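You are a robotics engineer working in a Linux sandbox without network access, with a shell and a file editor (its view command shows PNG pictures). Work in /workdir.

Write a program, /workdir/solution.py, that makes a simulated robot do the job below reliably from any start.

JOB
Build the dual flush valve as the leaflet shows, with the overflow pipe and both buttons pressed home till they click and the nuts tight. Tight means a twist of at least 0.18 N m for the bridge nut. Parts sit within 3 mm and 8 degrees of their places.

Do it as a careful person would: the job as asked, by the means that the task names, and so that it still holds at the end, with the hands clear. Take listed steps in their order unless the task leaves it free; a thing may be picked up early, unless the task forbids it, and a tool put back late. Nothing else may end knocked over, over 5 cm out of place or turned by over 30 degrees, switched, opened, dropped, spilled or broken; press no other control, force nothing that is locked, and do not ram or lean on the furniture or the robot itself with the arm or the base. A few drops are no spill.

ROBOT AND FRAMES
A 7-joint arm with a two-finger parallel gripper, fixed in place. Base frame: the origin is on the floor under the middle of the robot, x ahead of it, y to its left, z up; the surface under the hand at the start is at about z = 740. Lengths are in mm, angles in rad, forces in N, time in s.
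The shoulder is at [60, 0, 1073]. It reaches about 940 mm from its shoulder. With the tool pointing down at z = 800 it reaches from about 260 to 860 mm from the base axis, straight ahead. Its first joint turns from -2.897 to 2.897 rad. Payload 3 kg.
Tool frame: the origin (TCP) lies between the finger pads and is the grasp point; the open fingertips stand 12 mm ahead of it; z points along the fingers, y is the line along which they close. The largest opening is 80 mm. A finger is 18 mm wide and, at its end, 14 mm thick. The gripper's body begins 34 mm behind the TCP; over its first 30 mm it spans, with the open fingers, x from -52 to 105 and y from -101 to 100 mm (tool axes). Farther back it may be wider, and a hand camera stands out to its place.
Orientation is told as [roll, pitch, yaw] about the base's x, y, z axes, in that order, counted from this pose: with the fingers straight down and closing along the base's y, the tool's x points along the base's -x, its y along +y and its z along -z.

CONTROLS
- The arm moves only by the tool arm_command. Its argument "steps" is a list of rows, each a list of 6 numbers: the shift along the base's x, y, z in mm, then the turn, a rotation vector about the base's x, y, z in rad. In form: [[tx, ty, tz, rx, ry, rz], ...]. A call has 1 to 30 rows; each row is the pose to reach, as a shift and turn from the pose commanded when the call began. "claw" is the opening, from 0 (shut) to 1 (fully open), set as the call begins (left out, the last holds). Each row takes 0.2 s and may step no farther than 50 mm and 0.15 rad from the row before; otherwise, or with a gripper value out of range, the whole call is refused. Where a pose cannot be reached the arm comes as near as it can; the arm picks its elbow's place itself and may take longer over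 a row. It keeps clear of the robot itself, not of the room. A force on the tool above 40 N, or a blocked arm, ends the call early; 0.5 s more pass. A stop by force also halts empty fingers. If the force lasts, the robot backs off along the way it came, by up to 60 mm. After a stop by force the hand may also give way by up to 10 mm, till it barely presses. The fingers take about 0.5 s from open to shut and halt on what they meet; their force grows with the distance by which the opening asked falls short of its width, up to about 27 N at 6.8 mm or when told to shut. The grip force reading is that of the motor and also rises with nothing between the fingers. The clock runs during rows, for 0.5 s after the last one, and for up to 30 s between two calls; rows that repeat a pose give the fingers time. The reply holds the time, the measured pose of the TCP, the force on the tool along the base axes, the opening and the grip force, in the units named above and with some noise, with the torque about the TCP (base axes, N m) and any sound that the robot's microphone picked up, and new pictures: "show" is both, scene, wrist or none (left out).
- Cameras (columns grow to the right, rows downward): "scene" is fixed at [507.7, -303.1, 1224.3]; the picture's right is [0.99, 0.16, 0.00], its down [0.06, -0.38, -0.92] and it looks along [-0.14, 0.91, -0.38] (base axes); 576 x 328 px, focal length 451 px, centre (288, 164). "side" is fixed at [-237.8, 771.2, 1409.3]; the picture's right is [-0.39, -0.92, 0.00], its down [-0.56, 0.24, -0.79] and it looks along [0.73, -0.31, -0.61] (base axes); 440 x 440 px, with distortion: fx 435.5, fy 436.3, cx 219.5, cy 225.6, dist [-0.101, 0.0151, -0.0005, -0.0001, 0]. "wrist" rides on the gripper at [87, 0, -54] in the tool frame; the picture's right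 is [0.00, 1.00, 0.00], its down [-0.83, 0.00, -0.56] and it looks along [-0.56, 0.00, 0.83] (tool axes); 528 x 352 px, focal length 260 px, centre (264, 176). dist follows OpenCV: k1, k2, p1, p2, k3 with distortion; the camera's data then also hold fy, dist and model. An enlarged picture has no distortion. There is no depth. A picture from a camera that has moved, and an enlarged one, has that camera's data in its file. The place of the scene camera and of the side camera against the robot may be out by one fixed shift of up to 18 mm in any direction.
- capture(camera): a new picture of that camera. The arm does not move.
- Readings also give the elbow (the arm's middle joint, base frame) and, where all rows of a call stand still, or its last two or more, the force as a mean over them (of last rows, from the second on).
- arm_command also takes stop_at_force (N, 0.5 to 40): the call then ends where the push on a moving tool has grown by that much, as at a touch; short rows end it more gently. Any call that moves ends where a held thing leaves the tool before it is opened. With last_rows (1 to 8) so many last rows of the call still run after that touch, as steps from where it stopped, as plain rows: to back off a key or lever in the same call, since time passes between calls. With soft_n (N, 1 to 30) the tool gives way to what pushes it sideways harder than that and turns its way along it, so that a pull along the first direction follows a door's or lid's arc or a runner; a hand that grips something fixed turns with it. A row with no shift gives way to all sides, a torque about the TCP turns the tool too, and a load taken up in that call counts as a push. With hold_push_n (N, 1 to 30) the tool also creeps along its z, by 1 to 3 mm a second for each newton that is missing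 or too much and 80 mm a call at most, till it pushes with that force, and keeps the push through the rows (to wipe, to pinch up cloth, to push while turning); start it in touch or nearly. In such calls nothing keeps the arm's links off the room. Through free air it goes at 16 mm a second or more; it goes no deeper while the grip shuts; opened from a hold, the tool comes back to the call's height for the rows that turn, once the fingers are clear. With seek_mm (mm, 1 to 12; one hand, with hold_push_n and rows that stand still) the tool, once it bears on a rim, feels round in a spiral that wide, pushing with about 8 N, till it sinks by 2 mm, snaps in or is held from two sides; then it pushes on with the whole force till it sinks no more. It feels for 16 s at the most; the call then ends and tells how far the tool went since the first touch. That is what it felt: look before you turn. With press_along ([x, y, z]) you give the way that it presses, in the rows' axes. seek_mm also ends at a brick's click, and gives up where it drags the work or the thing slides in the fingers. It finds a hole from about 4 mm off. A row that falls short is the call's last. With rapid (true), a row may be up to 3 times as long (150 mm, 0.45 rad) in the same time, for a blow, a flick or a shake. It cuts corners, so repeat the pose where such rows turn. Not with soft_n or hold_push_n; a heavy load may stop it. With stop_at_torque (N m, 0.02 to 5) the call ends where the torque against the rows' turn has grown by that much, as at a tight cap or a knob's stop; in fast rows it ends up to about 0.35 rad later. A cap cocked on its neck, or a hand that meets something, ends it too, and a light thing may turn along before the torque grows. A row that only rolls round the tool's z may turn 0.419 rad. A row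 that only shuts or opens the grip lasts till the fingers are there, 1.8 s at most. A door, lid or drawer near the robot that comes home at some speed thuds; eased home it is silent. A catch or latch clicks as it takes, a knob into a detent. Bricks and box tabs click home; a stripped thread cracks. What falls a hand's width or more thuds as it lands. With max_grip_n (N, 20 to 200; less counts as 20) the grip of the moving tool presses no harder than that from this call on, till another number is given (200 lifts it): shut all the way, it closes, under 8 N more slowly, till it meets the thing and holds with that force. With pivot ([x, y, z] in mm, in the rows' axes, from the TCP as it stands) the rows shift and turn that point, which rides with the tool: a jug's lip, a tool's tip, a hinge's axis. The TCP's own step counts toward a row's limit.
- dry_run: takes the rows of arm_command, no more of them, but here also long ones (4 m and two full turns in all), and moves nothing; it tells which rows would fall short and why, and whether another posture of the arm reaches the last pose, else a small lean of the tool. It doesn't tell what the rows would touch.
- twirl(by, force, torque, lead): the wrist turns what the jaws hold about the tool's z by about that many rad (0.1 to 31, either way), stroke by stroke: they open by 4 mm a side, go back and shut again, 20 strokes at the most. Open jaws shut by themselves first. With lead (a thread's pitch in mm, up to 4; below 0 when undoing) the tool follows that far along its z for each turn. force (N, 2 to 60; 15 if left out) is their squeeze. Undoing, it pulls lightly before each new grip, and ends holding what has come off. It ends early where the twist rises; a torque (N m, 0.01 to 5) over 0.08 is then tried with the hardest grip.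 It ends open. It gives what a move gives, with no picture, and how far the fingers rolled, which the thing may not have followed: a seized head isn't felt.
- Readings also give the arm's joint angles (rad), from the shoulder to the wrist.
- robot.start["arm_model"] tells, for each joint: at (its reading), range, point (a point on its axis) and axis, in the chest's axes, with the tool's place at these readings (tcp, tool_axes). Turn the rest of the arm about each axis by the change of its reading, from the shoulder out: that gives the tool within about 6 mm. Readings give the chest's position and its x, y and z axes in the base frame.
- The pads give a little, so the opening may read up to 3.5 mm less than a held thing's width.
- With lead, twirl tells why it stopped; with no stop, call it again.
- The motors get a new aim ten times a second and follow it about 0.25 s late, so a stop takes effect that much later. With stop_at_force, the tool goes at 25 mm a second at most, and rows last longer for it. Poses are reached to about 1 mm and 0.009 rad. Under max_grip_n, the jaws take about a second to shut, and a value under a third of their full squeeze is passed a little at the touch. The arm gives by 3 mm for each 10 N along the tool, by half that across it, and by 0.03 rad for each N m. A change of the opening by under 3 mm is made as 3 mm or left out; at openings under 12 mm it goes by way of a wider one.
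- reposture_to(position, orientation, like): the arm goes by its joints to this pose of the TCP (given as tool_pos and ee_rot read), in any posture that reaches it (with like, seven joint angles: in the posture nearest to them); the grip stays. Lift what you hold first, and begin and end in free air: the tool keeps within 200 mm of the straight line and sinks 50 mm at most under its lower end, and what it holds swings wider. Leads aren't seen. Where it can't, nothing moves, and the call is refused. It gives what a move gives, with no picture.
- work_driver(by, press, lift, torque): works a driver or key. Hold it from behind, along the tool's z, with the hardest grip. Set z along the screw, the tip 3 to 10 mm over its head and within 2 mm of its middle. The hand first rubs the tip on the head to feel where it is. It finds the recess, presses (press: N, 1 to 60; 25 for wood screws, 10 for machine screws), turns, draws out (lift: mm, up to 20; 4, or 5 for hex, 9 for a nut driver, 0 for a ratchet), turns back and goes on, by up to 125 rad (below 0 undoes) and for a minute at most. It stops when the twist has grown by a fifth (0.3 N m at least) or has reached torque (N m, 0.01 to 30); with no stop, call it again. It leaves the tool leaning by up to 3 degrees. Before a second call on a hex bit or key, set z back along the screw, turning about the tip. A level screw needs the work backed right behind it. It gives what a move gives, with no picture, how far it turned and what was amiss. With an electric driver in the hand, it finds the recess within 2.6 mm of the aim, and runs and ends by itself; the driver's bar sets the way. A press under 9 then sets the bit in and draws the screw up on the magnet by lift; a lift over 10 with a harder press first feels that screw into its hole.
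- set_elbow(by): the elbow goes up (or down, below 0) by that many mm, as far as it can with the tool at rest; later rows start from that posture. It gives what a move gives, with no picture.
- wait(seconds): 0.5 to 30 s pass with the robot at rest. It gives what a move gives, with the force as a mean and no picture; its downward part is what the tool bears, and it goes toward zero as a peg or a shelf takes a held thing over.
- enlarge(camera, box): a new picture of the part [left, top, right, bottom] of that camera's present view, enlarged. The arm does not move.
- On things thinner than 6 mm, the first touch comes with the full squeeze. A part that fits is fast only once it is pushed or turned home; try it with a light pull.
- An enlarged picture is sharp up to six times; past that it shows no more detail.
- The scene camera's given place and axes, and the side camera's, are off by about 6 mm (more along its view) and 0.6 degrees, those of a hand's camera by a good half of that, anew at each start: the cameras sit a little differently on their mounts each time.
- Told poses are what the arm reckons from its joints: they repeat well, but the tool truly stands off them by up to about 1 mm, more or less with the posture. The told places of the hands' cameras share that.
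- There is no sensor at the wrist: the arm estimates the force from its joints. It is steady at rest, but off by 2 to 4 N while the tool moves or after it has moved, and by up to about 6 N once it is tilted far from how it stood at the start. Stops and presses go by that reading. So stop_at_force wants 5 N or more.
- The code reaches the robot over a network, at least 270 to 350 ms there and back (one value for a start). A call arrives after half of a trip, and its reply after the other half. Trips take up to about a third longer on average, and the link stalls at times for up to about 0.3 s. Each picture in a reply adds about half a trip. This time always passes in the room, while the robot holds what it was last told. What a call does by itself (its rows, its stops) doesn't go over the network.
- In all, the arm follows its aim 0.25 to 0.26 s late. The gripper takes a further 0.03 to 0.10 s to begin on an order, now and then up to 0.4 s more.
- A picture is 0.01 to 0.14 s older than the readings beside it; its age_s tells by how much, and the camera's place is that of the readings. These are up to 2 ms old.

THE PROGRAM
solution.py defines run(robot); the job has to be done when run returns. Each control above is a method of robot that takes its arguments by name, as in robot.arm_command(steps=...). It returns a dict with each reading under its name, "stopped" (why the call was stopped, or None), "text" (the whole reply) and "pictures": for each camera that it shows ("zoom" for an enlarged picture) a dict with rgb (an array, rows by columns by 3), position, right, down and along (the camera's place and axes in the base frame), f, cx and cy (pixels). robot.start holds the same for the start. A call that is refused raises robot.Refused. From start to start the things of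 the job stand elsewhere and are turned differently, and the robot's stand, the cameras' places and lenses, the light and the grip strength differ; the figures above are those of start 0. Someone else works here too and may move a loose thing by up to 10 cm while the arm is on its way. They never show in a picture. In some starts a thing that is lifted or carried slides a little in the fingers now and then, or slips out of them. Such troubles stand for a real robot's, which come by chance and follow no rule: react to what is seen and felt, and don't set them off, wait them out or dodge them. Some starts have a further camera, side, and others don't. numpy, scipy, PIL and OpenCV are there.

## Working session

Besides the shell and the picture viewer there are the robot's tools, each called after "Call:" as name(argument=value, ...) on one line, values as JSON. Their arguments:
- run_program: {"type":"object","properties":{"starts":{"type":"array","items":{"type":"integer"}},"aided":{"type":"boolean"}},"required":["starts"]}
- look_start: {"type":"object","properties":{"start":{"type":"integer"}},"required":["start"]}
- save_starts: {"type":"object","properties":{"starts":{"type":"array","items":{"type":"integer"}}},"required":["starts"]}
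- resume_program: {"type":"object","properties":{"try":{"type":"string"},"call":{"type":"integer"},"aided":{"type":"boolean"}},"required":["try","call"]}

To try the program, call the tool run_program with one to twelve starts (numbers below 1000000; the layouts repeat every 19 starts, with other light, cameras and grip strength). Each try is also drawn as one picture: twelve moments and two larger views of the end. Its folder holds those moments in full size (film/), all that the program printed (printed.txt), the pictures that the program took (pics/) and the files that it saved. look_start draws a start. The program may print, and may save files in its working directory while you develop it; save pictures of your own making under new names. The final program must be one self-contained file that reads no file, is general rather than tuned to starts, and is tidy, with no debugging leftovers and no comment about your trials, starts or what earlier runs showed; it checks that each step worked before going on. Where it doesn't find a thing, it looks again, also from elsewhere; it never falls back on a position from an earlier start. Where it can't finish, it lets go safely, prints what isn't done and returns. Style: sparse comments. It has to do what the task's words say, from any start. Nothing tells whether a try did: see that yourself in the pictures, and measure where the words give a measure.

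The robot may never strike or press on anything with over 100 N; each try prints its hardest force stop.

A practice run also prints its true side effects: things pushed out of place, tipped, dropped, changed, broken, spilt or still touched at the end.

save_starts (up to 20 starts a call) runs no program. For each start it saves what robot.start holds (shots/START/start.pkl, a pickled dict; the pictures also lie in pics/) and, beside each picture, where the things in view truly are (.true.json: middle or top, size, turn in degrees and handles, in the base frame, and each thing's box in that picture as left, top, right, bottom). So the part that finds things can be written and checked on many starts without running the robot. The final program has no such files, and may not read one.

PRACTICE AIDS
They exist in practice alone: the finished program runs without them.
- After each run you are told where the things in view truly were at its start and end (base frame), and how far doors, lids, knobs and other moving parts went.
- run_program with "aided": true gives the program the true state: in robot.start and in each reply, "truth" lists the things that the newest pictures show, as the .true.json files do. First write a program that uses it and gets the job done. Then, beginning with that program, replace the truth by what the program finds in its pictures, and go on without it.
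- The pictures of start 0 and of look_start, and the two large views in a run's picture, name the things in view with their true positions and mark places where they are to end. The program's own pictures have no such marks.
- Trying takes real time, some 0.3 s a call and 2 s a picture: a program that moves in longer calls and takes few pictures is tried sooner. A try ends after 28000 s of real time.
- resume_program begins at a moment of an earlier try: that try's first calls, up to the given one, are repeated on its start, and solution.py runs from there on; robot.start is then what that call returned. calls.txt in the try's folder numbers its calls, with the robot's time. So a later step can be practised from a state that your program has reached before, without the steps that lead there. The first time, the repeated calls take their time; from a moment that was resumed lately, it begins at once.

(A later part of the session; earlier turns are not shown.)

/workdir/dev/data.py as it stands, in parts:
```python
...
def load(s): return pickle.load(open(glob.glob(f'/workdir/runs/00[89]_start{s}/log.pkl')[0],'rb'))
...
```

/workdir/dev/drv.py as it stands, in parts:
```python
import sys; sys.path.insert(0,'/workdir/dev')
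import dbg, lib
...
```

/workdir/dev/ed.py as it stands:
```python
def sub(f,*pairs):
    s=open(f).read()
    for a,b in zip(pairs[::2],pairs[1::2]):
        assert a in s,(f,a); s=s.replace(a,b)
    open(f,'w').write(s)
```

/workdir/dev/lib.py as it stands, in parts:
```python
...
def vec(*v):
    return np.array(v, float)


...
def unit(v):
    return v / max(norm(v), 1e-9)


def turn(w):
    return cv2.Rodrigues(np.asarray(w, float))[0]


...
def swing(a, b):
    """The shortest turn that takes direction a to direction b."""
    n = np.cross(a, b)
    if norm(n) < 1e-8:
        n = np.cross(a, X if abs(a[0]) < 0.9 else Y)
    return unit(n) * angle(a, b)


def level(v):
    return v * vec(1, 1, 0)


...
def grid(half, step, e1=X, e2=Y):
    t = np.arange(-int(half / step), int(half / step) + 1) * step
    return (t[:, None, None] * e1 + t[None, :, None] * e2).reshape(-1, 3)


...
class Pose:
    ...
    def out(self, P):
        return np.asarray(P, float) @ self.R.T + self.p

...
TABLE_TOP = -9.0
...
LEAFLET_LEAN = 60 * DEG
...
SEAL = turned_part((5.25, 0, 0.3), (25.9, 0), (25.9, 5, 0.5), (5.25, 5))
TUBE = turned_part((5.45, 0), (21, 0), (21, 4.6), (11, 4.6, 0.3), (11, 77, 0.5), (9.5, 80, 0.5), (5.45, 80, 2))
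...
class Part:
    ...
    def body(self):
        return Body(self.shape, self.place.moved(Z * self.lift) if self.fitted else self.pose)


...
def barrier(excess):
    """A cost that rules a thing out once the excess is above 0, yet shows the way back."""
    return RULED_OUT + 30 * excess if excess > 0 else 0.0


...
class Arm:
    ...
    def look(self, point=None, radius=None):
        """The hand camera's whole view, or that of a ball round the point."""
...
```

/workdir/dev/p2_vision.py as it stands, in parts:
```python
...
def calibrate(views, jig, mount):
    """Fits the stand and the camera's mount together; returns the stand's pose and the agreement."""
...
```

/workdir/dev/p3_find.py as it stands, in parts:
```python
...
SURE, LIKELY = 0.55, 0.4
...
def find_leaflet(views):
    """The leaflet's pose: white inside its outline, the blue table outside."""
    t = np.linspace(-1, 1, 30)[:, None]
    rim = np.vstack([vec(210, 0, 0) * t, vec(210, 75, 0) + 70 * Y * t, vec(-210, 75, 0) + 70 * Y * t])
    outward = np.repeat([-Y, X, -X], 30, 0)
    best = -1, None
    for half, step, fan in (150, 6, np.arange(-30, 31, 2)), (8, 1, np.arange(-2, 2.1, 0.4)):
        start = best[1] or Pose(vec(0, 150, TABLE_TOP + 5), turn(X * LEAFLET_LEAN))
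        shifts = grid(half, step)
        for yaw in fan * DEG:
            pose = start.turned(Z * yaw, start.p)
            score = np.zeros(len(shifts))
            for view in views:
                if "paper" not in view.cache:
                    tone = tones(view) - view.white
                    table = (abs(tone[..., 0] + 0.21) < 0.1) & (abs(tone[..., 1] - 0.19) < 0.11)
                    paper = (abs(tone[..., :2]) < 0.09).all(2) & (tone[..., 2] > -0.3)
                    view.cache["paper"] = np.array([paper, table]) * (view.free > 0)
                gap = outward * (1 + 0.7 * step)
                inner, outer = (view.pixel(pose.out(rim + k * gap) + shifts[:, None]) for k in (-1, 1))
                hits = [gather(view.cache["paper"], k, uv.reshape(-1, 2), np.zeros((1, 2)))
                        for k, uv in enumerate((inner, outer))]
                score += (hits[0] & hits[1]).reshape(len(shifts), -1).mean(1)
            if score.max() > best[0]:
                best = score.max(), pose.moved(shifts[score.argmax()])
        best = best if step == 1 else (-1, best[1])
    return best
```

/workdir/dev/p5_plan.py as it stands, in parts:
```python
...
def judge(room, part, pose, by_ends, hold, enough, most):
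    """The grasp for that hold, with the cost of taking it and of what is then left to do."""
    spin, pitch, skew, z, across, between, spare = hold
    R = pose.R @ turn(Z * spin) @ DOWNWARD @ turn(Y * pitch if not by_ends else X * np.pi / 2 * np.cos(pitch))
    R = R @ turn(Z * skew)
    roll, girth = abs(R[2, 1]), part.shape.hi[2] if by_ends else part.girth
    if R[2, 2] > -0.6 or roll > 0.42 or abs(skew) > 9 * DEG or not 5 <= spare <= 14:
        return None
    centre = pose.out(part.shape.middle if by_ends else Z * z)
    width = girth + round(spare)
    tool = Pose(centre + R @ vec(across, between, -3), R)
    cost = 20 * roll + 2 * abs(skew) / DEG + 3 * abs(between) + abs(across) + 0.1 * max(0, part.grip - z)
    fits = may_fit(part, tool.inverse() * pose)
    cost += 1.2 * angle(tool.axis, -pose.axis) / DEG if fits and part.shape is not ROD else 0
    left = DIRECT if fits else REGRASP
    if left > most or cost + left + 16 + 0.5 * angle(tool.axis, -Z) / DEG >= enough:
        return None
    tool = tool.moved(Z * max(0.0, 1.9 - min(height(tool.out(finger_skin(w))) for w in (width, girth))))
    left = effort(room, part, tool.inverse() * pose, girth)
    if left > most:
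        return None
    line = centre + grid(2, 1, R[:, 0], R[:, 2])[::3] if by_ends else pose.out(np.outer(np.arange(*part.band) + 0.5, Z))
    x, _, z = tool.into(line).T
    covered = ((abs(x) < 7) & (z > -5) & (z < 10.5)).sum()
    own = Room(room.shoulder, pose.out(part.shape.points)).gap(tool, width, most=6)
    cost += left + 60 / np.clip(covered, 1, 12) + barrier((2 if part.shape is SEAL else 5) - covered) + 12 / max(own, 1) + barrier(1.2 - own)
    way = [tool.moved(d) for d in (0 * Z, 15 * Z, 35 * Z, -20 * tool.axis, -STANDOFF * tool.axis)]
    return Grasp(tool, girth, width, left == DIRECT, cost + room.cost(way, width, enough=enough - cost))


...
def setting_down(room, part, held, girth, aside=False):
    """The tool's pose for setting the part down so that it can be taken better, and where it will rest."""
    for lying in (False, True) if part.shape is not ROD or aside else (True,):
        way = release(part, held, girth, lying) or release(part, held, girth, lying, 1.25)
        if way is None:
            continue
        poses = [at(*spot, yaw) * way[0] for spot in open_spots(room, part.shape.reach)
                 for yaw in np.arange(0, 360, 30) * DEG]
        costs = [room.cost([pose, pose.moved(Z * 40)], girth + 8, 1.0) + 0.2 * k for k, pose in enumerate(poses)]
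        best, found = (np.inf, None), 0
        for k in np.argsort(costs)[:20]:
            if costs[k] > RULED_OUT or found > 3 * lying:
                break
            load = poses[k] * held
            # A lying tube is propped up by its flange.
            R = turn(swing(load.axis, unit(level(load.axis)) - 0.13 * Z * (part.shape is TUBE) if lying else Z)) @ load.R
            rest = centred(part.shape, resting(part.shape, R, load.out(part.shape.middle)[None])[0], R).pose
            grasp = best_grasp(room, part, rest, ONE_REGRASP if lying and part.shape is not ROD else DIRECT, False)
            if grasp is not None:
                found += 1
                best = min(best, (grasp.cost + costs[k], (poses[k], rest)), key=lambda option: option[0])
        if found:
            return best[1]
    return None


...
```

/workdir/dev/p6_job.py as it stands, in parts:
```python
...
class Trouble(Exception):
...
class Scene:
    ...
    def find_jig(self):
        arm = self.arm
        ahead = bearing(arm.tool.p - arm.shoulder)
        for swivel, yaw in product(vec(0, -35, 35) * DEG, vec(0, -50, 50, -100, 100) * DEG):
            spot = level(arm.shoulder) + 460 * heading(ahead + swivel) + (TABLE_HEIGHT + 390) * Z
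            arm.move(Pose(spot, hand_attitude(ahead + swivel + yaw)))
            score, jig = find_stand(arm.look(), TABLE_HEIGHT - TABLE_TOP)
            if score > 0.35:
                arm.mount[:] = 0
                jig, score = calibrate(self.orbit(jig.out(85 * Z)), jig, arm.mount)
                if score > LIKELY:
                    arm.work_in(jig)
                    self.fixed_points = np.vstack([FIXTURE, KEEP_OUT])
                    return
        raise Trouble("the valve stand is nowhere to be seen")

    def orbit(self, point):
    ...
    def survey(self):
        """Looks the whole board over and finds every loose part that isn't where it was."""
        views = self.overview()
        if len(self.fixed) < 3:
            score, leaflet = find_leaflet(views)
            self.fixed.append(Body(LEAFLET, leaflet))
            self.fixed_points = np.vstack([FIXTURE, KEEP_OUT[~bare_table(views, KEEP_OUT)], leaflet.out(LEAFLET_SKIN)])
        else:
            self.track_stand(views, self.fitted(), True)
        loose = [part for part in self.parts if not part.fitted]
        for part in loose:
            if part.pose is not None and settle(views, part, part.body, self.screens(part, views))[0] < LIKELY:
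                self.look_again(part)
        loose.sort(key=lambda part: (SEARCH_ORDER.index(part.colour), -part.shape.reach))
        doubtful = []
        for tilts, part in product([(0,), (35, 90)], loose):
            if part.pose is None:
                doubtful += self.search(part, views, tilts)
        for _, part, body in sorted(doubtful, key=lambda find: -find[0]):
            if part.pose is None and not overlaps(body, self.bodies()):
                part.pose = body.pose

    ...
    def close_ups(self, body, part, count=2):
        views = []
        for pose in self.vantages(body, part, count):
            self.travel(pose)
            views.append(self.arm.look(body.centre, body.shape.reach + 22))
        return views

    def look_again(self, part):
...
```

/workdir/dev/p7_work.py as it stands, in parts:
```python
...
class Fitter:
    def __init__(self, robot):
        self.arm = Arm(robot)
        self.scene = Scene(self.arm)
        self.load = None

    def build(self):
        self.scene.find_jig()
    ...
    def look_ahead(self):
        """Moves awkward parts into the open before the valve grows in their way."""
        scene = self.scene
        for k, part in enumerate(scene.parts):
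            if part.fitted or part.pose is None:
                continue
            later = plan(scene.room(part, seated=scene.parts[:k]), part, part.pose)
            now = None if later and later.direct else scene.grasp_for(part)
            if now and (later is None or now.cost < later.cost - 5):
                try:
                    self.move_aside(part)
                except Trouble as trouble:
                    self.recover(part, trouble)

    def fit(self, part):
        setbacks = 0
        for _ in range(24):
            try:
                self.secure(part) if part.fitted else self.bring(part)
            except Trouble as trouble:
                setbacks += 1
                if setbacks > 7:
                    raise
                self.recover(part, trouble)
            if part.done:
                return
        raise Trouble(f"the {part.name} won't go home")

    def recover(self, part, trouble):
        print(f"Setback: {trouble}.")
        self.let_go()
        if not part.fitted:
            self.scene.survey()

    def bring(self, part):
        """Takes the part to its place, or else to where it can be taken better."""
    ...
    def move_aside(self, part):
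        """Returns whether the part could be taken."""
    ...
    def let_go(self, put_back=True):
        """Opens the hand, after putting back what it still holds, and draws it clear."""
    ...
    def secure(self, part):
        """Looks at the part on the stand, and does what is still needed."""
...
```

```bash
cd /workdir/dev; cat > /tmp/e3.py <<'EOF'
import sys; sys.path.insert(0,'/workdir/dev')
from ed import sub
s=open('p2_vision.py').read(); open('p2_vision.py','w').write('\n\n'+s)
sub('p5_plan.py',
'''    cost += left + 60 / np.clip(covered, 1, 12) + barrier((2 if part.shape is SEAL else 5) - covered) + 12 / max(own, 1) + barrier(1.2 - own)
''','''    cost += left + 60 / np.clip(covered, 1, 12) + 12 / max(own, 1)
    cost += barrier((2 if part.shape is SEAL else 5) - covered) + barrier(1.2 - own)
''',
'''            # A lying tube is propped up by its flange.
            R = turn(swing(load.axis, unit(level(load.axis)) - 0.13 * Z * (part.shape is TUBE) if lying else Z)) @ load.R
''','''            # A lying tube is propped up by its flange.
            axis = unit(level(load.axis)) - 0.13 * Z * (part.shape is TUBE) if lying else Z
            R = turn(swing(load.axis, axis)) @ load.R
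''')
sub('p3_find.py','''        best = best if step == 1 else (-1, best[1])
    return best
''','''    return best[1]
''','''    best = -1, None
    for half, step, fan in''','''    best = -1, Pose(vec(0, 150, TABLE_TOP + 5), turn(X * LEAFLET_LEAN))
    for half, step, fan in''','''        start = best[1] or Pose(vec(0, 150, TABLE_TOP + 5), turn(X * LEAFLET_LEAN))
        shifts = grid(half, step)
''','''        start, shifts = best[1], grid(half, step)
        best = -1, start
''')
sub('p6_job.py','score, leaflet = find_leaflet(views)','leaflet = find_leaflet(views)',
'''            views.append(self.arm.look(body.centre, body.shape.reach + 22))
        return views
''','''            views.append(self.arm.look(body.centre, body.shape.reach + 22))
        return views or [self.arm.look()]
''','''                jig, score = calibrate(self.orbit(jig.out(85 * Z)), jig, arm.mount)
                if score > LIKELY:
''','''                views = self.orbit(jig.out(85 * Z))
                jig, score = calibrate(views, jig, arm.mount) if len(views) > 2 else (None, 0)
                if score > LIKELY:
''')
sub('p7_work.py','''        self.load = None

    def build(self):''','''        self.load, self.setbacks = None, 0

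    def build(self):''',
'''                try:
                    self.move_aside(part)
                except Trouble as trouble:
                    self.recover(part, trouble)

    def fit(self, part):
        setbacks = 0
        for _ in range(24):
            try:
                self.secure(part) if part.fitted else self.bring(part)
            except Trouble as trouble:
                setbacks += 1
                if setbacks > 7:
                    raise
                self.recover(part, trouble)
            if part.done:
                return
        raise Trouble(f"the {part.name} won't go home")

    def recover(self, part, trouble):
        print(f"Setback: {trouble}.")
        self.let_go()
''','''                self.attempt(self.move_aside, part)

    def fit(self, part):
        for _ in range(24):
            self.attempt(self.secure if part.fitted else self.bring, part)
            if part.done:
                self.setbacks = 0
                return
        raise Trouble(f"the {part.name} won't go home")

    def attempt(self, step, part):
        try:
            step(part)
        except Trouble as trouble:
            self.setbacks += 1
            if self.setbacks > 8:
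                raise
            print(f"Setback: {trouble}.")
            self.attempt(self.recover, part)

    def recover(self, part):
        self.let_go()
''')
EOF
python3 /tmp/e3.py; sh build.sh; awk 'length>120{print FILENAME": "FNR": "length}' p[0-9]_*.py; python3 -c "import lib"; cp drv.py ../solution.py; grep -n "find_leaflet" *.py | grep -v "^lib\|^p[0-9]"; sed -n '/^def find_leaflet/,$p' p3_find.py
```

```text
d0.py:9:    t=time.time(); sc,p=find_leaflet(V); out[s]=(p.p,p.R)
def find_leaflet(views):
    """The leaflet's pose: white inside its outline, the blue table outside."""
    t = np.linspace(-1, 1, 30)[:, None]
    rim = np.vstack([vec(210, 0, 0) * t, vec(210, 75, 0) + 70 * Y * t, vec(-210, 75, 0) + 70 * Y * t])
    outward = np.repeat([-Y, X, -X], 30, 0)
    best = -1, Pose(vec(0, 150, TABLE_TOP + 5), turn(X * LEAFLET_LEAN))
    for half, step, fan in (150, 6, np.arange(-30, 31, 2)), (8, 1, np.arange(-2, 2.1, 0.4)):
        start, shifts = best[1], grid(half, step)
        best = -1, start
        for yaw in fan * DEG:
            pose = start.turned(Z * yaw, start.p)
            score = np.zeros(len(shifts))
            for view in views:
                if "paper" not in view.cache:
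                    tone = tones(view) - view.white
                    table = (abs(tone[..., 0] + 0.21) < 0.1) & (abs(tone[..., 1] - 0.19) < 0.11)
                    paper = (abs(tone[..., :2]) < 0.09).all(2) & (tone[..., 2] > -0.3)
                    view.cache["paper"] = np.array([paper, table]) * (view.free > 0)
                gap = outward * (1 + 0.7 * step)
                inner, outer = (view.pixel(pose.out(rim + k * gap) + shifts[:, None]) for k in (-1, 1))
                hits = [gather(view.cache["paper"], k, uv.reshape(-1, 2), np.zeros((1, 2)))
                        for k, uv in enumerate((inner, outer))]
                score += (hits[0] & hits[1]).reshape(len(shifts), -1).mean(1)
            if score.max() > best[0]:
                best = score.max(), pose.moved(shifts[score.argmax()])
    return best[1]
```

Call:
run_program(starts=[200,201,202,203,204,205,206,207,208])

```text
start 200: the program ran to its end; ended at 1445 s after 757 calls; force stops 0; side effects: none; picture: runs/033_start200/film.png
truly, at the start (base frame, mm): flush seal middle [366.0, 663.0, 761.0], turned -45.0 degrees; lift tube middle [320.0, 723.0, 789.0], turned -45.0 degrees; ballast ring middle [360.0, 480.0, 754.0], turned -21.0 degrees; large float middle [135.0, 586.0, 762.0], turned 64.0 degrees; small float middle [215.0, 509.0, 759.0], turned 87.0 degrees; valve bridge middle [405.0, 343.0, 755.0], turned 106.0 degrees; green push rod middle [575.0, 286.0, 777.0], turned 97.0 degrees; blue push rod middle [285.0, 532.0, 777.0], turned 24.0 degrees; overflow pipe middle [225.0, 713.0, 801.0], turned -45.0 degrees; bridge nut middle [680.0, 360.0, 756.0], turned 165.0 degrees; small flush button middle [408.0, 453.0, 756.0], turned -38.0 degrees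; bridge nut middle [624.0, 340.0, 756.0], turned 72.0 degrees; large flush button middle [484.0, 407.0, 756.0], turned -29.0 degrees; flush valve board middle [405.0, 504.0, 758.0], turned -45.0 degrees; flush valve stand middle [453.0, 552.0, 831.0], turned -45.0 degrees
truly, at the end (base frame, mm): flush seal middle [445.0, 543.0, 781.0], turned -38.0 degrees; lift tube middle [444.0, 543.0, 824.0], turned -71.0 degrees; ballast ring middle [444.0, 544.0, 794.0], turned -21.0 degrees; large float middle [444.0, 543.0, 813.0], turned 40.0 degrees; small float middle [444.0, 543.0, 836.0], turned 114.0 degrees; valve bridge middle [445.0, 543.0, 890.0], turned 135.0 degrees; green push rod middle [433.0, 556.0, 898.0], turned 132.0 degrees; blue push rod middle [457.0, 532.0, 898.0], turned 31.0 degrees; overflow pipe middle [481.0, 580.0, 818.0], turned -107.0 degrees; bridge nut middle [484.0, 503.0, 903.0], turned -147.0 degrees; small flush button middle [433.0, 556.0, 925.0], turned -20.0 degrees; bridge nut middle [405.0, 583.0, 903.0], turned 120.0 degrees; large flush button middle [457.0, 532.0, 925.0], turned -11.0 degrees; flush valve stand middle [453.0, 551.0, 831.0], turned -45.0 degrees; flush valve board middle [405.0, 504.0, 758.0], turned -45.0 degrees; flush valve leaflet middle [649.0, 643.0, 873.0], turned -42.0 degrees
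The valve is built.

start 201: the program ran to its end; ended at 1614 s after 832 calls; force stops 0; side effects: none; picture: runs/033_start201/film.png
truly, at the start (base frame, mm): flush seal middle [402.0, 699.0, 761.0], turned -45.0 degrees; lift tube middle [269.0, 664.0, 789.0], turned -44.0 degrees; ballast ring middle [341.0, 614.0, 754.0], turned -50.0 degrees; large float middle [343.0, 514.0, 762.0], turned -175.0 degrees; small float middle [168.0, 605.0, 757.0], turned 14.0 degrees; valve bridge middle [467.0, 377.0, 755.0], turned 133.0 degrees; green push rod middle [612.0, 315.0, 777.0], turned -141.0 degrees; blue push rod middle [512.0, 412.0, 777.0], turned 11.0 degrees; overflow pipe middle [260.0, 748.0, 801.0], turned -45.0 degrees; bridge nut middle [464.0, 725.0, 752.0], turned -75.0 degrees; small flush button middle [623.0, 377.0, 756.0], turned -15.0 degrees; bridge nut middle [633.0, 542.0, 756.0], turned 48.0 degrees; large flush button middle [711.0, 442.0, 756.0], turned -45.0 degrees; flush valve board middle [441.0, 540.0, 758.0], turned -45.0 degrees; flush valve stand middle [488.0, 587.0, 831.0], turned -45.0 degrees
truly, at the end (base frame, mm): flush seal middle [480.0, 578.0, 781.0], turned -39.0 degrees; lift tube middle [479.0, 579.0, 824.0], turned -55.0 degrees; ballast ring middle [480.0, 579.0, 794.0], turned -75.0 degrees; large float middle [480.0, 580.0, 813.0], turned -163.0 degrees; small float middle [480.0, 580.0, 836.0], turned -113.0 degrees; valve bridge middle [480.0, 578.0, 890.0], turned 135.0 degrees; green push rod middle [468.0, 591.0, 898.0], turned -105.0 degrees; blue push rod middle [492.0, 567.0, 898.0], turned 29.0 degrees; overflow pipe middle [516.0, 615.0, 818.0], turned -95.0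 degrees; bridge nut middle [519.0, 539.0, 903.0], turned -171.0 degrees; small flush button middle [468.0, 591.0, 925.0], turned -9.0 degrees; bridge nut middle [440.0, 618.0, 903.0], turned 96.0 degrees; large flush button middle [492.0, 567.0, 925.0], turned 46.0 degrees; flush valve stand middle [488.0, 587.0, 831.0], turned -45.0 degrees; flush valve board middle [441.0, 540.0, 758.0], turned -45.0 degrees; flush valve leaflet middle [629.0, 786.0, 873.0], turned -43.0 degrees
The valve is built.

start 202: the program ran to its end; ended at 1738 s after 922 calls; force stops 0; side effects: none; picture: runs/033_start202/film.png
truly, at the start (base frame, mm): flush seal middle [366.0, 663.0, 761.0], turned -45.0 degrees; lift tube middle [296.0, 697.0, 789.0], turned 52.0 degrees; ballast ring middle [89.0, 614.0, 753.0], turned 105.0 degrees; large float middle [202.0, 602.0, 762.0], turned -56.0 degrees; small float middle [240.0, 474.0, 759.0], turned -152.0 degrees; valve bridge middle [472.0, 303.0, 755.0], turned -45.0 degrees; green push rod middle [655.0, 464.0, 768.0], turned -37.0 degrees; blue push rod middle [346.0, 612.0, 777.0], turned 70.0 degrees; overflow pipe middle [225.0, 713.0, 801.0], turned -45.0 degrees; bridge nut middle [391.0, 309.0, 752.0], turned -42.0 degrees; small flush button middle [564.0, 375.0, 756.0], turned 130.0 degrees; bridge nut middle [342.0, 490.0, 756.0], turned 45.0 degrees; large flush button middle [407.0, 433.0, 756.0], turned -5.0 degrees; apricot towel middle [711.0, 166.0, 759.0], its own corners [[587.0, 168.0, 747.0], [720.0, 42.0, 747.0], [836.0, 176.0, 792.0], [718.0, 303.0, 747.0]], 30% lying open; towel basket middle [716.0, 172.0, 757.0], turned -45.0 degrees; flush valve board middle [405.0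, 504.0, 758.0], turned -45.0 degrees
truly, at the end (base frame, mm): flush seal middle [444.0, 544.0, 781.0], turned -38.0 degrees; lift tube middle [445.0, 543.0, 824.0], turned 49.0 degrees; ballast ring middle [444.0, 543.0, 794.0], turned -37.0 degrees; large float middle [445.0, 543.0, 813.0], turned -71.0 degrees; small float middle [445.0, 543.0, 836.0], turned -140.0 degrees; valve bridge middle [444.0, 544.0, 890.0], turned -45.0 degrees; green push rod middle [432.0, 555.0, 898.0], turned -12.0 degrees; blue push rod middle [456.0, 533.0, 898.0], turned 64.0 degrees; overflow pipe middle [481.0, 580.0, 818.0], turned -100.0 degrees; bridge nut middle [484.0, 504.0, 903.0], turned 61.0 degrees; small flush button middle [432.0, 555.0, 925.0], turned 137.0 degrees; bridge nut middle [404.0, 582.0, 903.0], turned 100.0 degrees; large flush button middle [456.0, 533.0, 925.0], turned 13.0 degrees; flush valve stand middle [453.0, 552.0, 831.0], turned -45.0 degrees; flush valve board middle [405.0, 504.0, 758.0], turned -45.0 degrees; flush valve leaflet middle [622.0, 742.0, 873.0], turned -33.0 degrees
Setback: there is no place for the flush seal.
Setback: the lift tube isn't where it was.
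The valve is built.

start 203: the program ran to its end; ended at 1407 s after 786 calls; force stops 0; side effects: none; picture: runs/033_start203/film.png
truly, at the start (base frame, mm): flush seal middle [331.0, 699.0, 761.0], turned -45.0 degrees; lift tube middle [216.0, 691.0, 789.0], turned 74.0 degrees; ballast ring middle [141.0, 560.0, 752.0], turned 59.0 degrees; large float middle [240.0, 504.0, 762.0], turned 95.0 degrees; small float middle [267.0, 623.0, 759.0], turned 21.0 degrees; valve bridge middle [397.0, 367.0, 755.0], turned 116.0 degrees; green push rod middle [380.0, 494.0, 777.0], turned -30.0 degrees; blue push rod middle [470.0, 426.0, 777.0], turned -97.0 degrees; overflow pipe middle [190.0, 748.0, 801.0], turned -45.0 degrees; bridge nut middle [604.0, 337.0, 756.0], turned -173.0 degrees; small flush button middle [641.0, 397.0, 756.0], turned 178.0 degrees; bridge nut middle [641.0, 465.0, 756.0], turned 1.0 degrees; large flush button middle [528.0, 380.0, 756.0], turned 167.0 degrees; flush valve board middle [370.0, 540.0, 758.0], turned -45.0 degrees; small red t-shirt middle [59.0, 888.0, 774.0], its own corners (two of the hem, then the upper outer ends) [[90.0, 873.0, 753.0], [76.0, 896.0, 745.0], [79.0, 990.0, 745.0], [8.0, 798.0, 746.0]], the middle of its top edge [16.0, 907.0, 746.0], 21% lying open; dry washing basket middle [59.0, 886.0, 765.0], turned -45.0 degrees
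truly, at the end (base frame, mm): flush seal middle [409.0, 579.0, 781.0], turned -9.0 degrees; lift tube middle [410.0, 579.0, 824.0], turned 97.0 degrees; ballast ring middle [410.0, 579.0, 794.0], turned -71.0 degrees; large float middle [410.0, 579.0, 813.0], turned 90.0 degrees; small float middle [410.0, 580.0, 836.0], turned -10.0 degrees; valve bridge middle [410.0, 578.0, 890.0], turned 135.0 degrees; green push rod middle [399.0, 591.0, 898.0], turned 7.0 degrees; blue push rod middle [422.0, 567.0, 898.0], turned -79.0 degrees; overflow pipe middle [446.0, 615.0, 818.0], turned -107.0 degrees; bridge nut middle [370.0, 618.0, 903.0], turned -1.0 degrees; small flush button middle [399.0, 591.0, 925.0], turned -176.0 degrees; bridge nut middle [449.0, 539.0, 903.0], turned 74.0 degrees; large flush button middle [422.0, 567.0, 925.0], turned -176.0 degrees; flush valve stand middle [418.0, 587.0, 831.0], turned -45.0 degrees; flush valve board middle [370.0, 540.0, 758.0], turned -45.0 degrees; flush valve leaflet middle [548.0, 790.0, 873.0], turned -52.0 degrees
The valve is built.

start 204: the program ran to its end; ended at 1603 s after 827 calls; force stops 0; side effects: none; picture: runs/033_start204/film.png
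truly, at the start (base frame, mm): flush seal middle [437.0, 593.0, 761.0], turned -45.0 degrees; lift tube middle [331.0, 505.0, 789.0], turned -156.0 degrees; ballast ring middle [278.0, 463.0, 754.0], turned -14.0 degrees; large float middle [238.0, 529.0, 762.0], turned 81.0 degrees; small float middle [329.0, 388.0, 759.0], turned -66.0 degrees; valve bridge middle [535.0, 199.0, 755.0], turned -43.0 degrees; green push rod middle [753.0, 269.0, 777.0], turned 89.0 degrees; blue push rod middle [737.0, 305.0, 777.0], turned 156.0 degrees; overflow pipe middle [296.0, 642.0, 801.0], turned -45.0 degrees; bridge nut middle [609.0, 367.0, 756.0], turned -125.0 degrees; small flush button middle [427.0, 423.0, 756.0], turned -71.0 degrees; bridge nut middle [633.0, 284.0, 756.0], turned -102.0 degrees; large flush button middle [697.0, 248.0, 756.0], turned -121.0 degrees
truly, at the end (base frame, mm): flush seal middle [513.0, 473.0, 781.0], turned -141.0 degrees; lift tube middle [513.0, 472.0, 824.0], turned -154.0 degrees; ballast ring middle [513.0, 472.0, 794.0], turned -15.0 degrees; large float middle [513.0, 472.0, 813.0], turned 93.0 degrees; small float middle [513.0, 472.0, 836.0], turned -55.0 degrees; valve bridge middle [513.0, 472.0, 890.0], turned -46.0 degrees; green push rod middle [501.0, 485.0, 898.0], turned -157.0 degrees; blue push rod middle [524.0, 461.0, 898.0], turned -168.0 degrees; overflow pipe middle [550.0, 509.0, 818.0], turned -95.0 degrees; bridge nut middle [552.0, 432.0, 903.0], turned 8.0 degrees; small flush button middle [501.0, 485.0, 925.0], turned -47.0 degrees; bridge nut middle [473.0, 512.0, 903.0], turned -83.0 degrees; large flush button middle [524.0, 461.0, 925.0], turned 16.0 degrees; flush valve stand middle [521.0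, 481.0, 831.0], turned -46.0 degrees; flush valve board middle [476.0, 434.0, 758.0], turned -45.0 degrees; flush valve leaflet middle [714.0, 654.0, 873.0], turned -43.0 degrees
The valve is built.

start 205: the program ran to its end; ended at 1765 s after 909 calls; force stops 0; side effects: none; picture: runs/033_start205/film.png
truly, at the start (base frame, mm): flush seal middle [402.0, 628.0, 761.0], turned -45.0 degrees; lift tube middle [337.0, 663.0, 789.0], turned 102.0 degrees; ballast ring middle [320.0, 455.0, 754.0], turned -122.0 degrees; large float middle [242.0, 600.0, 762.0], turned -169.0 degrees; small float middle [330.0, 535.0, 759.0], turned -57.0 degrees; valve bridge middle [508.0, 267.0, 755.0], turned -45.0 degrees; green push rod middle [659.0, 431.0, 777.0], turned -18.0 degrees; blue push rod middle [476.0, 381.0, 777.0], turned -71.0 degrees; overflow pipe middle [260.0, 677.0, 801.0], turned -45.0 degrees; bridge nut middle [392.0, 310.0, 753.0], turned 129.0 degrees; small flush button middle [694.0, 284.0, 756.0], turned -58.0 degrees; bridge nut middle [578.0, 445.0, 756.0], turned 9.0 degrees; large flush button middle [390.0, 444.0, 756.0], turned -65.0 degrees; flush valve board middle [441.0, 469.0, 758.0], turned -45.0 degrees; flush valve stand middle [488.0, 516.0, 831.0], turned -45.0 degrees
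truly, at the end (base frame, mm): flush seal middle [480.0, 508.0, 781.0], turned -35.0 degrees; lift tube middle [480.0, 508.0, 824.0], turned 83.0 degrees; ballast ring middle [480.0, 508.0, 794.0], turned -115.0 degrees; large float middle [480.0, 508.0, 813.0], turned -176.0 degrees; small float middle [479.0, 508.0, 836.0], turned -27.0 degrees; valve bridge middle [479.0, 508.0, 890.0], turned -45.0 degrees; green push rod middle [467.0, 521.0, 898.0], turned 30.0 degrees; blue push rod middle [491.0, 496.0, 898.0], turned -46.0 degrees; overflow pipe middle [516.0, 545.0, 818.0], turned -101.0 degrees; bridge nut middle [519.0, 468.0, 903.0], turned 145.0 degrees; small flush button middle [467.0, 521.0, 925.0], turned 83.0 degrees; bridge nut middle [440.0, 547.0, 903.0], turned -9.0 degrees; large flush button middle [491.0, 496.0, 925.0], turned -35.0 degrees; flush valve stand middle [488.0, 516.0, 831.0], turned -45.0 degrees; flush valve board middle [441.0, 469.0, 758.0], turned -45.0 degrees; flush valve leaflet middle [647.0, 727.0, 873.0], turned -39.0 degrees
Setback: the fingers met something by the flush seal.
The valve is built.

start 206: the program ran to its end; ended at 1718 s after 888 calls; force stops 0; side effects: none; picture: runs/033_start206/film.png
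truly, at the start (base frame, mm): flush seal middle [366.0, 522.0, 761.0], turned -45.0 degrees; lift tube middle [318.0, 389.0, 789.0], turned 114.0 degrees; ballast ring middle [267.0, 439.0, 754.0], turned -160.0 degrees; large float middle [147.0, 443.0, 762.0], turned -161.0 degrees; small float middle [236.0, 503.0, 759.0], turned -81.0 degrees; valve bridge middle [458.0, 160.0, 755.0], turned 121.0 degrees; green push rod middle [342.0, 462.0, 777.0], turned 22.0 degrees; blue push rod middle [688.0, 228.0, 777.0], turned -79.0 degrees; overflow pipe middle [225.0, 571.0, 801.0], turned -45.0 degrees; bridge nut middle [644.0, 336.0, 749.0], turned -25.0 degrees; small flush button middle [366.0, 359.0, 756.0], turned -11.0 degrees; bridge nut middle [598.0, 142.0, 756.0], turned 43.0 degrees; large flush button middle [614.0, 197.0, 756.0], turned 137.0 degrees; flush valve board middle [405.0, 363.0, 758.0], turned -45.0 degrees; flush valve stand middle [453.0, 410.0, 831.0], turned -45.0 degrees; apricot towel middle [711.0, 24.0, 759.0], its own corners [[587.0, 27.0, 747.0], [720.0, -100.0, 747.0], [836.0, 34.0, 792.0], [718.0, 162.0, 747.0]], 30% lying open
truly, at the end (base frame, mm): flush seal middle [444.0, 401.0, 781.0], turned -38.0 degrees; lift tube middle [444.0, 400.0, 824.0], turned 119.0 degrees; ballast ring middle [444.0, 401.0, 794.0], turned -143.0 degrees; large float middle [444.0, 401.0, 813.0], turned -176.0 degrees; small float middle [444.0, 401.0, 836.0], turned -117.0 degrees; valve bridge middle [444.0, 401.0, 890.0], turned 134.0 degrees; green push rod middle [432.0, 413.0, 898.0], turned -14.0 degrees; blue push rod middle [456.0, 389.0, 898.0], turned -50.0 degrees; overflow pipe middle [481.0, 437.0, 818.0], turned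 -102.0 degrees; bridge nut middle [483.0, 361.0, 903.0], turned -37.0 degrees; small flush button middle [432.0, 413.0, 925.0], turned 24.0 degrees; bridge nut middle [404.0, 441.0, 903.0], turned -142.0 degrees; large flush button middle [456.0, 389.0, 925.0], turned -113.0 degrees; flush valve stand middle [452.0, 409.0, 831.0], turned -45.0 degrees; flush valve board middle [405.0, 363.0, 758.0], turned -45.0 degrees; flush valve leaflet middle [645.0, 533.0, 873.0], turned -43.0 degrees
Setback: the arm stopped on its way: stopped in row 3: the held thing left the tool; the commanded pose is now the measured one.
The valve is built.

start 207: the program ran to its end; ended at 1462 s after 763 calls; force stops 0; side effects: none; picture: runs/033_start207/film.png
truly, at the start (base frame, mm): flush seal middle [296.0, 663.0, 761.0], turned -45.0 degrees; lift tube middle [194.0, 644.0, 789.0], turned 40.0 degrees; ballast ring middle [230.0, 715.0, 754.0], turned -67.0 degrees; large float middle [88.0, 590.0, 762.0], turned 63.0 degrees; small float middle [243.0, 485.0, 759.0], turned -23.0 degrees; valve bridge middle [402.0, 303.0, 755.0], turned -45.0 degrees; green push rod middle [571.0, 321.0, 777.0], turned 122.0 degrees; blue push rod middle [578.0, 403.0, 777.0], turned 59.0 degrees; overflow pipe middle [154.0, 713.0, 801.0], turned -45.0 degrees; bridge nut middle [630.0, 420.0, 749.0], turned -24.0 degrees; small flush button middle [359.0, 424.0, 756.0], turned -50.0 degrees; bridge nut middle [149.0, 501.0, 756.0], turned 94.0 degrees; large flush button middle [494.0, 291.0, 756.0], turned 147.0 degrees
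truly, at the end (base frame, mm): flush seal middle [374.0, 543.0, 781.0], turned -9.0 degrees; lift tube middle [373.0, 543.0, 824.0], turned 32.0 degrees; ballast ring middle [372.0, 543.0, 794.0], turned -107.0 degrees; large float middle [373.0, 543.0, 813.0], turned 40.0 degrees; small float middle [373.0, 543.0, 836.0], turned -11.0 degrees; valve bridge middle [374.0, 543.0, 890.0], turned -46.0 degrees; green push rod middle [362.0, 556.0, 898.0], turned 123.0 degrees; blue push rod middle [386.0, 532.0, 898.0], turned 35.0 degrees; overflow pipe middle [410.0, 579.0, 818.0], turned -109.0 degrees; bridge nut middle [413.0, 503.0, 903.0], turned -48.0 degrees; small flush button middle [362.0, 556.0, 925.0], turned -44.0 degrees; bridge nut middle [334.0, 582.0, 903.0], turned 115.0 degrees; large flush button middle [386.0, 532.0, 925.0], turned 149.0 degrees; flush valve stand middle [382.0, 551.0, 831.0], turned -45.0 degrees; flush valve board middle [335.0, 504.0, 758.0], turned -45.0 degrees; flush valve leaflet middle [572.0, 722.0, 873.0], turned -53.0 degrees
The valve is built.

start 208: the program ran to its end; ended at 1609 s after 863 calls; force stops 0; side effects: none; picture: runs/033_start208/film.png
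truly, at the start (base frame, mm): flush seal middle [296.0, 663.0, 761.0], turned -45.0 degrees; lift tube middle [85.0, 595.0, 789.0], turned -54.0 degrees; ballast ring middle [232.0, 482.0, 754.0], turned 142.0 degrees; large float middle [136.0, 653.0, 762.0], turned 134.0 degrees; small float middle [166.0, 507.0, 759.0], turned -101.0 degrees; valve bridge middle [402.0, 303.0, 755.0], turned -45.0 degrees; green push rod middle [473.0, 491.0, 777.0], turned -121.0 degrees; blue push rod middle [360.0, 431.0, 777.0], turned -97.0 degrees; overflow pipe middle [154.0, 713.0, 801.0], turned -45.0 degrees; bridge nut middle [526.0, 525.0, 750.0], turned 56.0 degrees; small flush button middle [636.0, 414.0, 751.0], turned -61.0 degrees; bridge nut middle [486.0, 332.0, 756.0], turned 70.0 degrees; large flush button middle [502.0, 399.0, 756.0], turned -72.0 degrees; flush valve board middle [334.0, 504.0, 758.0], turned -45.0 degrees
truly, at the end (base frame, mm): flush seal middle [373.0, 543.0, 781.0], turned -38.0 degrees; lift tube middle [373.0, 542.0, 824.0], turned -70.0 degrees; ballast ring middle [373.0, 542.0, 794.0], turned 130.0 degrees; large float middle [373.0, 542.0, 813.0], turned -1.0 degrees; small float middle [373.0, 542.0, 836.0], turned -107.0 degrees; valve bridge middle [373.0, 544.0, 890.0], turned -45.0 degrees; green push rod middle [361.0, 556.0, 898.0], turned -91.0 degrees; blue push rod middle [385.0, 531.0, 898.0], turned -85.0 degrees; overflow pipe middle [410.0, 579.0, 818.0], turned -101.0 degrees; bridge nut middle [413.0, 503.0, 903.0], turned 94.0 degrees; small flush button middle [361.0, 556.0, 925.0], turned -18.0 degrees; bridge nut middle [334.0, 582.0, 903.0], turned 129.0 degrees; large flush button middle [385.0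, 531.0, 925.0], turned -48.0 degrees; flush valve stand middle [382.0, 551.0, 831.0], turned -45.0 degrees; flush valve board middle [335.0, 504.0, 758.0], turned -45.0 degrees; flush valve leaflet middle [609.0, 692.0, 873.0], turned -41.0 degrees
The valve is built.
```

```bash
cd /workdir/runs; for s in 202 205; do echo "=== $s"; sed -n 1,60p 033_start$s/log.txt | grep -v "^    id" | cut -c1-220; done; echo === 206; grep -n -B12 -A25 "Setback" 033_start206/log.txt | cut -c1-200; echo; grep -h "stopped\|touch" 033_start20*/log.txt | grep -v twirl | cut -c1-230
```

```text
=== 202
jig [444.33 542.59 749.07] [1.19 4.69 1.08 0.   0.   0.  ]
== survey  #14 t21 real20
  missing [] tilted [('ballast ring', 23), ('right bridge nut', 43)]
== bring flush seal #102 t172 real209
  again flush seal (array([-140.2,   30.2,   12.3]), 0)
  take lean3 pitch3 cost34 w61 True
  held 0.79 [ 0.25  0.06 -1.45] [-0.03  0.    0.  ]
== set_down  #121 t214 real255
Setback: there is no place for the flush seal.
== survey  #127 t227 real275
  stand [0.84 0.81 0.8  0.75 0.79 0.78] [-0.15 -0.04] -0.001
  missing [] tilted [('ballast ring', 23), ('right bridge nut', 43)]
== bring flush seal #178 t279 real326
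  again flush seal (array([-140.6,   30.8,   12.2]), 0)
  take lean3 pitch3 cost35 w63 True
  held 0.86 [ 0.15 -0.08 -0.25] [-0.02 -0.    0.  ]
  held 0.75 [ 0.13  0.49 -0.25] [-0.01  0.    0.  ]
  stand [0.78] [-0.15 -0.04] -0.002
  push 30 True [-0.47  0.9  -0.94] [-0.42 -1.98 15.  ]
  push 36.0 True [-0.14  2.13 -0.26] [-1.06 -2.48 15.6 ]
== secure flush seal #227 t369 real462
  stand [0.77 0.68] [-0.09  0.25] 0.001
  guide 0.77 [ 0.37  0.72 29.97] tilt 1
== bring lift tube #237 t380 real473
  again lift tube (array([-214.1,    4.2,   39.8]), 0)
  take lean0 pitch0 cost19 w36 True
Setback: the lift tube isn't where it was.
== survey  #248 t402 real490
  stand [0.71 0.75 0.76 0.68 0.75 0.  ] [-0.22  0.19] -0.001
  again lift tube None
  missing [] tilted [('ballast ring', 23), ('right bridge nut', 43)]
== bring lift tube #300 t463 real543
  again lift tube (array([-167.7,  -83.3,   39.9]), 0)
  take lean0 pitch0 cost19 w36 True
  held 0.78 [0.04 0.72 0.5 ] [-0.   -0.01  0.  ]
  held 0.81 [ 0.18 -0.11 -0.14] [-0. -0.  0.]
  stand [0.69] [ 0.01 -0.02] -0.001
  push 7 True [-0.08 -0.22  0.01] [ 0.64  0.07 -1.4 ]
  push 33 False [-0.28  0.31  1.08] [ 0.78 -2.47 32.8 ]
=== 205
jig [479.79 506.24 748.36] [ 2.48  1.81  0.93  0.   -0.    0.  ]
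== survey  #14 t21 real23
  missing [] tilted [('right bridge nut', 50)]
== bring flush seal #137 t235 real254
  again flush seal (array([-140.5,   29.6,   12.4]), 0)
  take lean0 pitch0 cost27 w66 True
  #151 arm_command ['stop_at_force'] F [0.2, 0.5, 1.4] w 66.1 ['stopped in row 10']
Setback: the fingers met something by the flush seal.
== survey  #153 t268 real291
  stand [0.77 0.78 0.49 0.24 0.46 0.47] [ 0.45 -0.21] -0.004
  again lift tube None
  missing [] tilted [('right bridge nut', 50)]
== bring flush seal #210 t338 real357
  again flush seal (array([-140.4,   29.6,   12.2]), 0)
  take lean0 pitch0 cost26 w66 True
  held 0.77 [ 0.21  0.62 -0.36] [-0.03 -0.    0.  ]
  held 0.79 [-0.01  0.25  0.25] [ 0. -0. -0.]
  stand [0.81] [-0.38 -0.13] -0.002
  push 30 True [-0.61  0.38 -0.19] [ 1.29 -2.96 11.9 ]
  push 36.0 True [-0.54  1.92  0.47] [ 2.21 -3.59 14.  ]
== secure flush seal #253 t400 real471
  stand [0.78 0.76] [-0.35  0.24] 0.000
  guide 0.70 [-0.46  0.46 33.84] tilt 2
== bring lift tube #263 t411 real481
  again lift tube (array([-138.6,  -39.2,   40. ]), 0)
  take lean0 pitch0 cost19 w36 True
  held 0.72 [-0.48  0.86 -0.12] [ 0.01 -0.    0.  ]
=== 206
32-  held 0.73 [0.03 0.06 0.21] [-0.  0.  0.]
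33-  stand [0.79] [-0.27 -0.52] -0.002
34-  push 30 True [-0.36  0.93  0.09] [ 0.38 -5.16 17.7 ]
35-  push 36.0 True [-0.42  1.83  0.43] [ 0.73 -5.09 18.3 ]
36-== secure flush seal #186 t301 real384
37-  stand [0.74 0.76] [-0.19 -0.1 ] -0.002
38-  guide 0.67 [ 0.01  0.61 33.71] tilt 2
39-== bring lift tube #196 t312 real393
40-  again lift tube (array([-79.8, -98.4,  39.9]), 0)
41-  take lean0 pitch0 cost20 w36 True
42-  held 0.71 [-0.19  0.3   0.33] [ 0. -0. -0.]
43-  #214 arm_command [] F [-2.5, -1.7, -0.7] w 0.0 ['stopped in row 3: the held thing left the tool; the commanded pose is now the measured one']
44:Setback: the arm stopped on its way: stopped in row 3: the held thing left the tool; the commanded pose is now the measured one.
45-== survey  #217 t349 real425
46-  stand [0.13 0.46 0.74 0.64 0.35 0.15] [0.11 1.23] 0.003
47-  missing [] tilted [('right bridge nut', 19)]
48-== bring lift tube #266 t393 real466
49-  again lift tube (array([-77. , -99.4,  39.8]), 0)
50-  take lean0 pitch0 cost20 w36 True
51-  held 0.76 [ 0.12  0.34 -0.42] [-0. -0.  0.]
52-  held 0.79 [ 0.03 -0.05  0.19] [-0.  0. -0.]
53-  stand [0.69] [-0.24 -0.14] -0.002
54-  push 7 True [ 0.21 -0.18 -0.8 ] [-0.27 -1.56  0.7 ]
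55-  push 33 True [-0.11  0.13 -3.21] [ 0.57 -1.13 24.1 ]
56-== secure lift tube #325 t476 real632
57-  stand [0.79 0.81] [-0.22  0.32] -0.001
58-  guide 0.77 [ 0.37  0.15 -0.  ] tilt 0
59-== bring ballast ring #332 t482 real639
60-  again ballast ring (array([-151.7,  -99.5,    5.4]), 0)
61-  take lean0 pitch0 cost28 w52 True
62-  held 0.71 [ 0.07  0.35 -0.27] [-0. -0.  0.]
63-  held 0.72 [-0.01  0.04  0.21] [ 0. -0.  0.]
64-  stand [0.81] [-0.45 -0.09] -0.003
65-  push 7 True [ 0.19  0.18 -0.32] [-0.84 -0.71 -0.7 ]
66-  push 7 True [-0.37  0.19  0.14] [-0.34 -2.34 -1.9 ]
67-== secure ballast ring #373 t541 real695
68-  stand [0.82 0.8 ] [-0.44  0.37] -0.000
69-  guide 0.66 [0.35 0.34 0.12] tilt 0

  #246 arm_command ['hold_push_n', 'seek_mm', 'press_along'] F [-0.1, 0.6, -0.1] w 37.1 ['mean force: [1.18, 0.26, 2.78]', 'the tool went since the first touch: [-1.5, 0.8, -45.1]', 'stopped in row 3: it sank and bears again, or i
  #392 arm_command ['hold_push_n', 'seek_mm', 'press_along'] F [1.6, -1.1, 1.2] w 22.2 ['mean force: [0.04, 0.09, 4.59]', 'the tool went since the first touch: [-1.8, 0.5, -14.2]', 'stopped in row 3: it sank and bears again, or is
  #445 arm_command ['hold_push_n', 'seek_mm', 'press_along'] F [0.2, 0.4, 1.2] w 23.5 ['mean force: [-1.96, -0.41, 5.26]', 'the tool went since the first touch: [-0.5, -2.8, -14.4]', 'stopped in row 3: it sank and bears again, or 
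  #481 arm_command ['stop_at_force'] F [-1.9, -0.6, -1.0] w 31.3 ['stopped in row 11']
  #394 arm_command ['hold_push_n', 'seek_mm', 'press_along'] F [0.6, -1.0, -0.3] w 36.0 ['mean force: [0.26, -0.77, 2.58]', 'the tool went since the first touch: [-0.3, 1.1, -44.5]', 'stopped in row 3: it sank and bears again, or 
  #529 arm_command ['hold_push_n', 'seek_mm', 'press_along'] F [0.6, -1.0, 0.3] w 23.2 ['mean force: [0.09, -1.97, 4.56]', 'the tool went since the first touch: [1.0, 0.5, -14.4]', 'stopped in row 3: it sank and bears again, or is
  #671 arm_command ['stop_at_force'] F [2.1, -1.6, 1.0] w 26.8 ['stopped in row 11']
  #427 arm_command ['hold_push_n', 'seek_mm', 'press_along'] F [0.0, 0.9, 1.0] w 22.3 ['mean force: [-0.6, -0.61, 6.25]', 'the tool went since the first touch: [-1.4, -3.4, -14.3]', 'stopped in row 3: it sank and bears again, or i
  #451 arm_command ['hold_push_n', 'seek_mm', 'press_along'] F [0.8, 0.7, 1.5] w 23.7 ['mean force: [-0.73, -1.09, 5.38]', 'the tool went since the first touch: [-2.0, -2.1, -14.4]', 'stopped in row 3: it sank and bears again, or 
  #151 arm_command ['stop_at_force'] F [0.2, 0.5, 1.4] w 66.1 ['stopped in row 10']
  #518 arm_command ['hold_push_n', 'seek_mm', 'press_along'] F [-0.5, -1.2, 0.1] w 23.2 ['mean force: [-1.37, -1.47, 3.13]', 'the tool went since the first touch: [0.0, 0.6, -14.6]', 'stopped in row 3: it sank and bears again, or 
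  #664 arm_command ['stop_at_force'] F [-1.4, -0.3, 0.0] w 26.4 ['stopped in row 11']
  #214 arm_command [] F [-2.5, -1.7, -0.7] w 0.0 ['stopped in row 3: the held thing left the tool; the commanded pose is now the measured one']
Setback: the arm stopped on its way: stopped in row 3: the held thing left the tool; the commanded pose is now the measured one.
  #250 arm_command ['hold_push_n', 'seek_mm', 'press_along'] F [-0.7, 0.1, -0.2] w 36.6 ['mean force: [-0.64, 0.03, 3.1]', 'the tool went since the first touch: [-2.3, 0.6, -44.8]', 'stopped in row 3: it sank and bears again, or i
  #455 arm_command ['hold_push_n', 'seek_mm', 'press_along'] F [-0.6, -3.7, 5.2] w 22.1 ['mean force: [1.44, 0.86, 6.01]', 'the tool went since the first touch: [0.7, 2.2, -0.4]']
```

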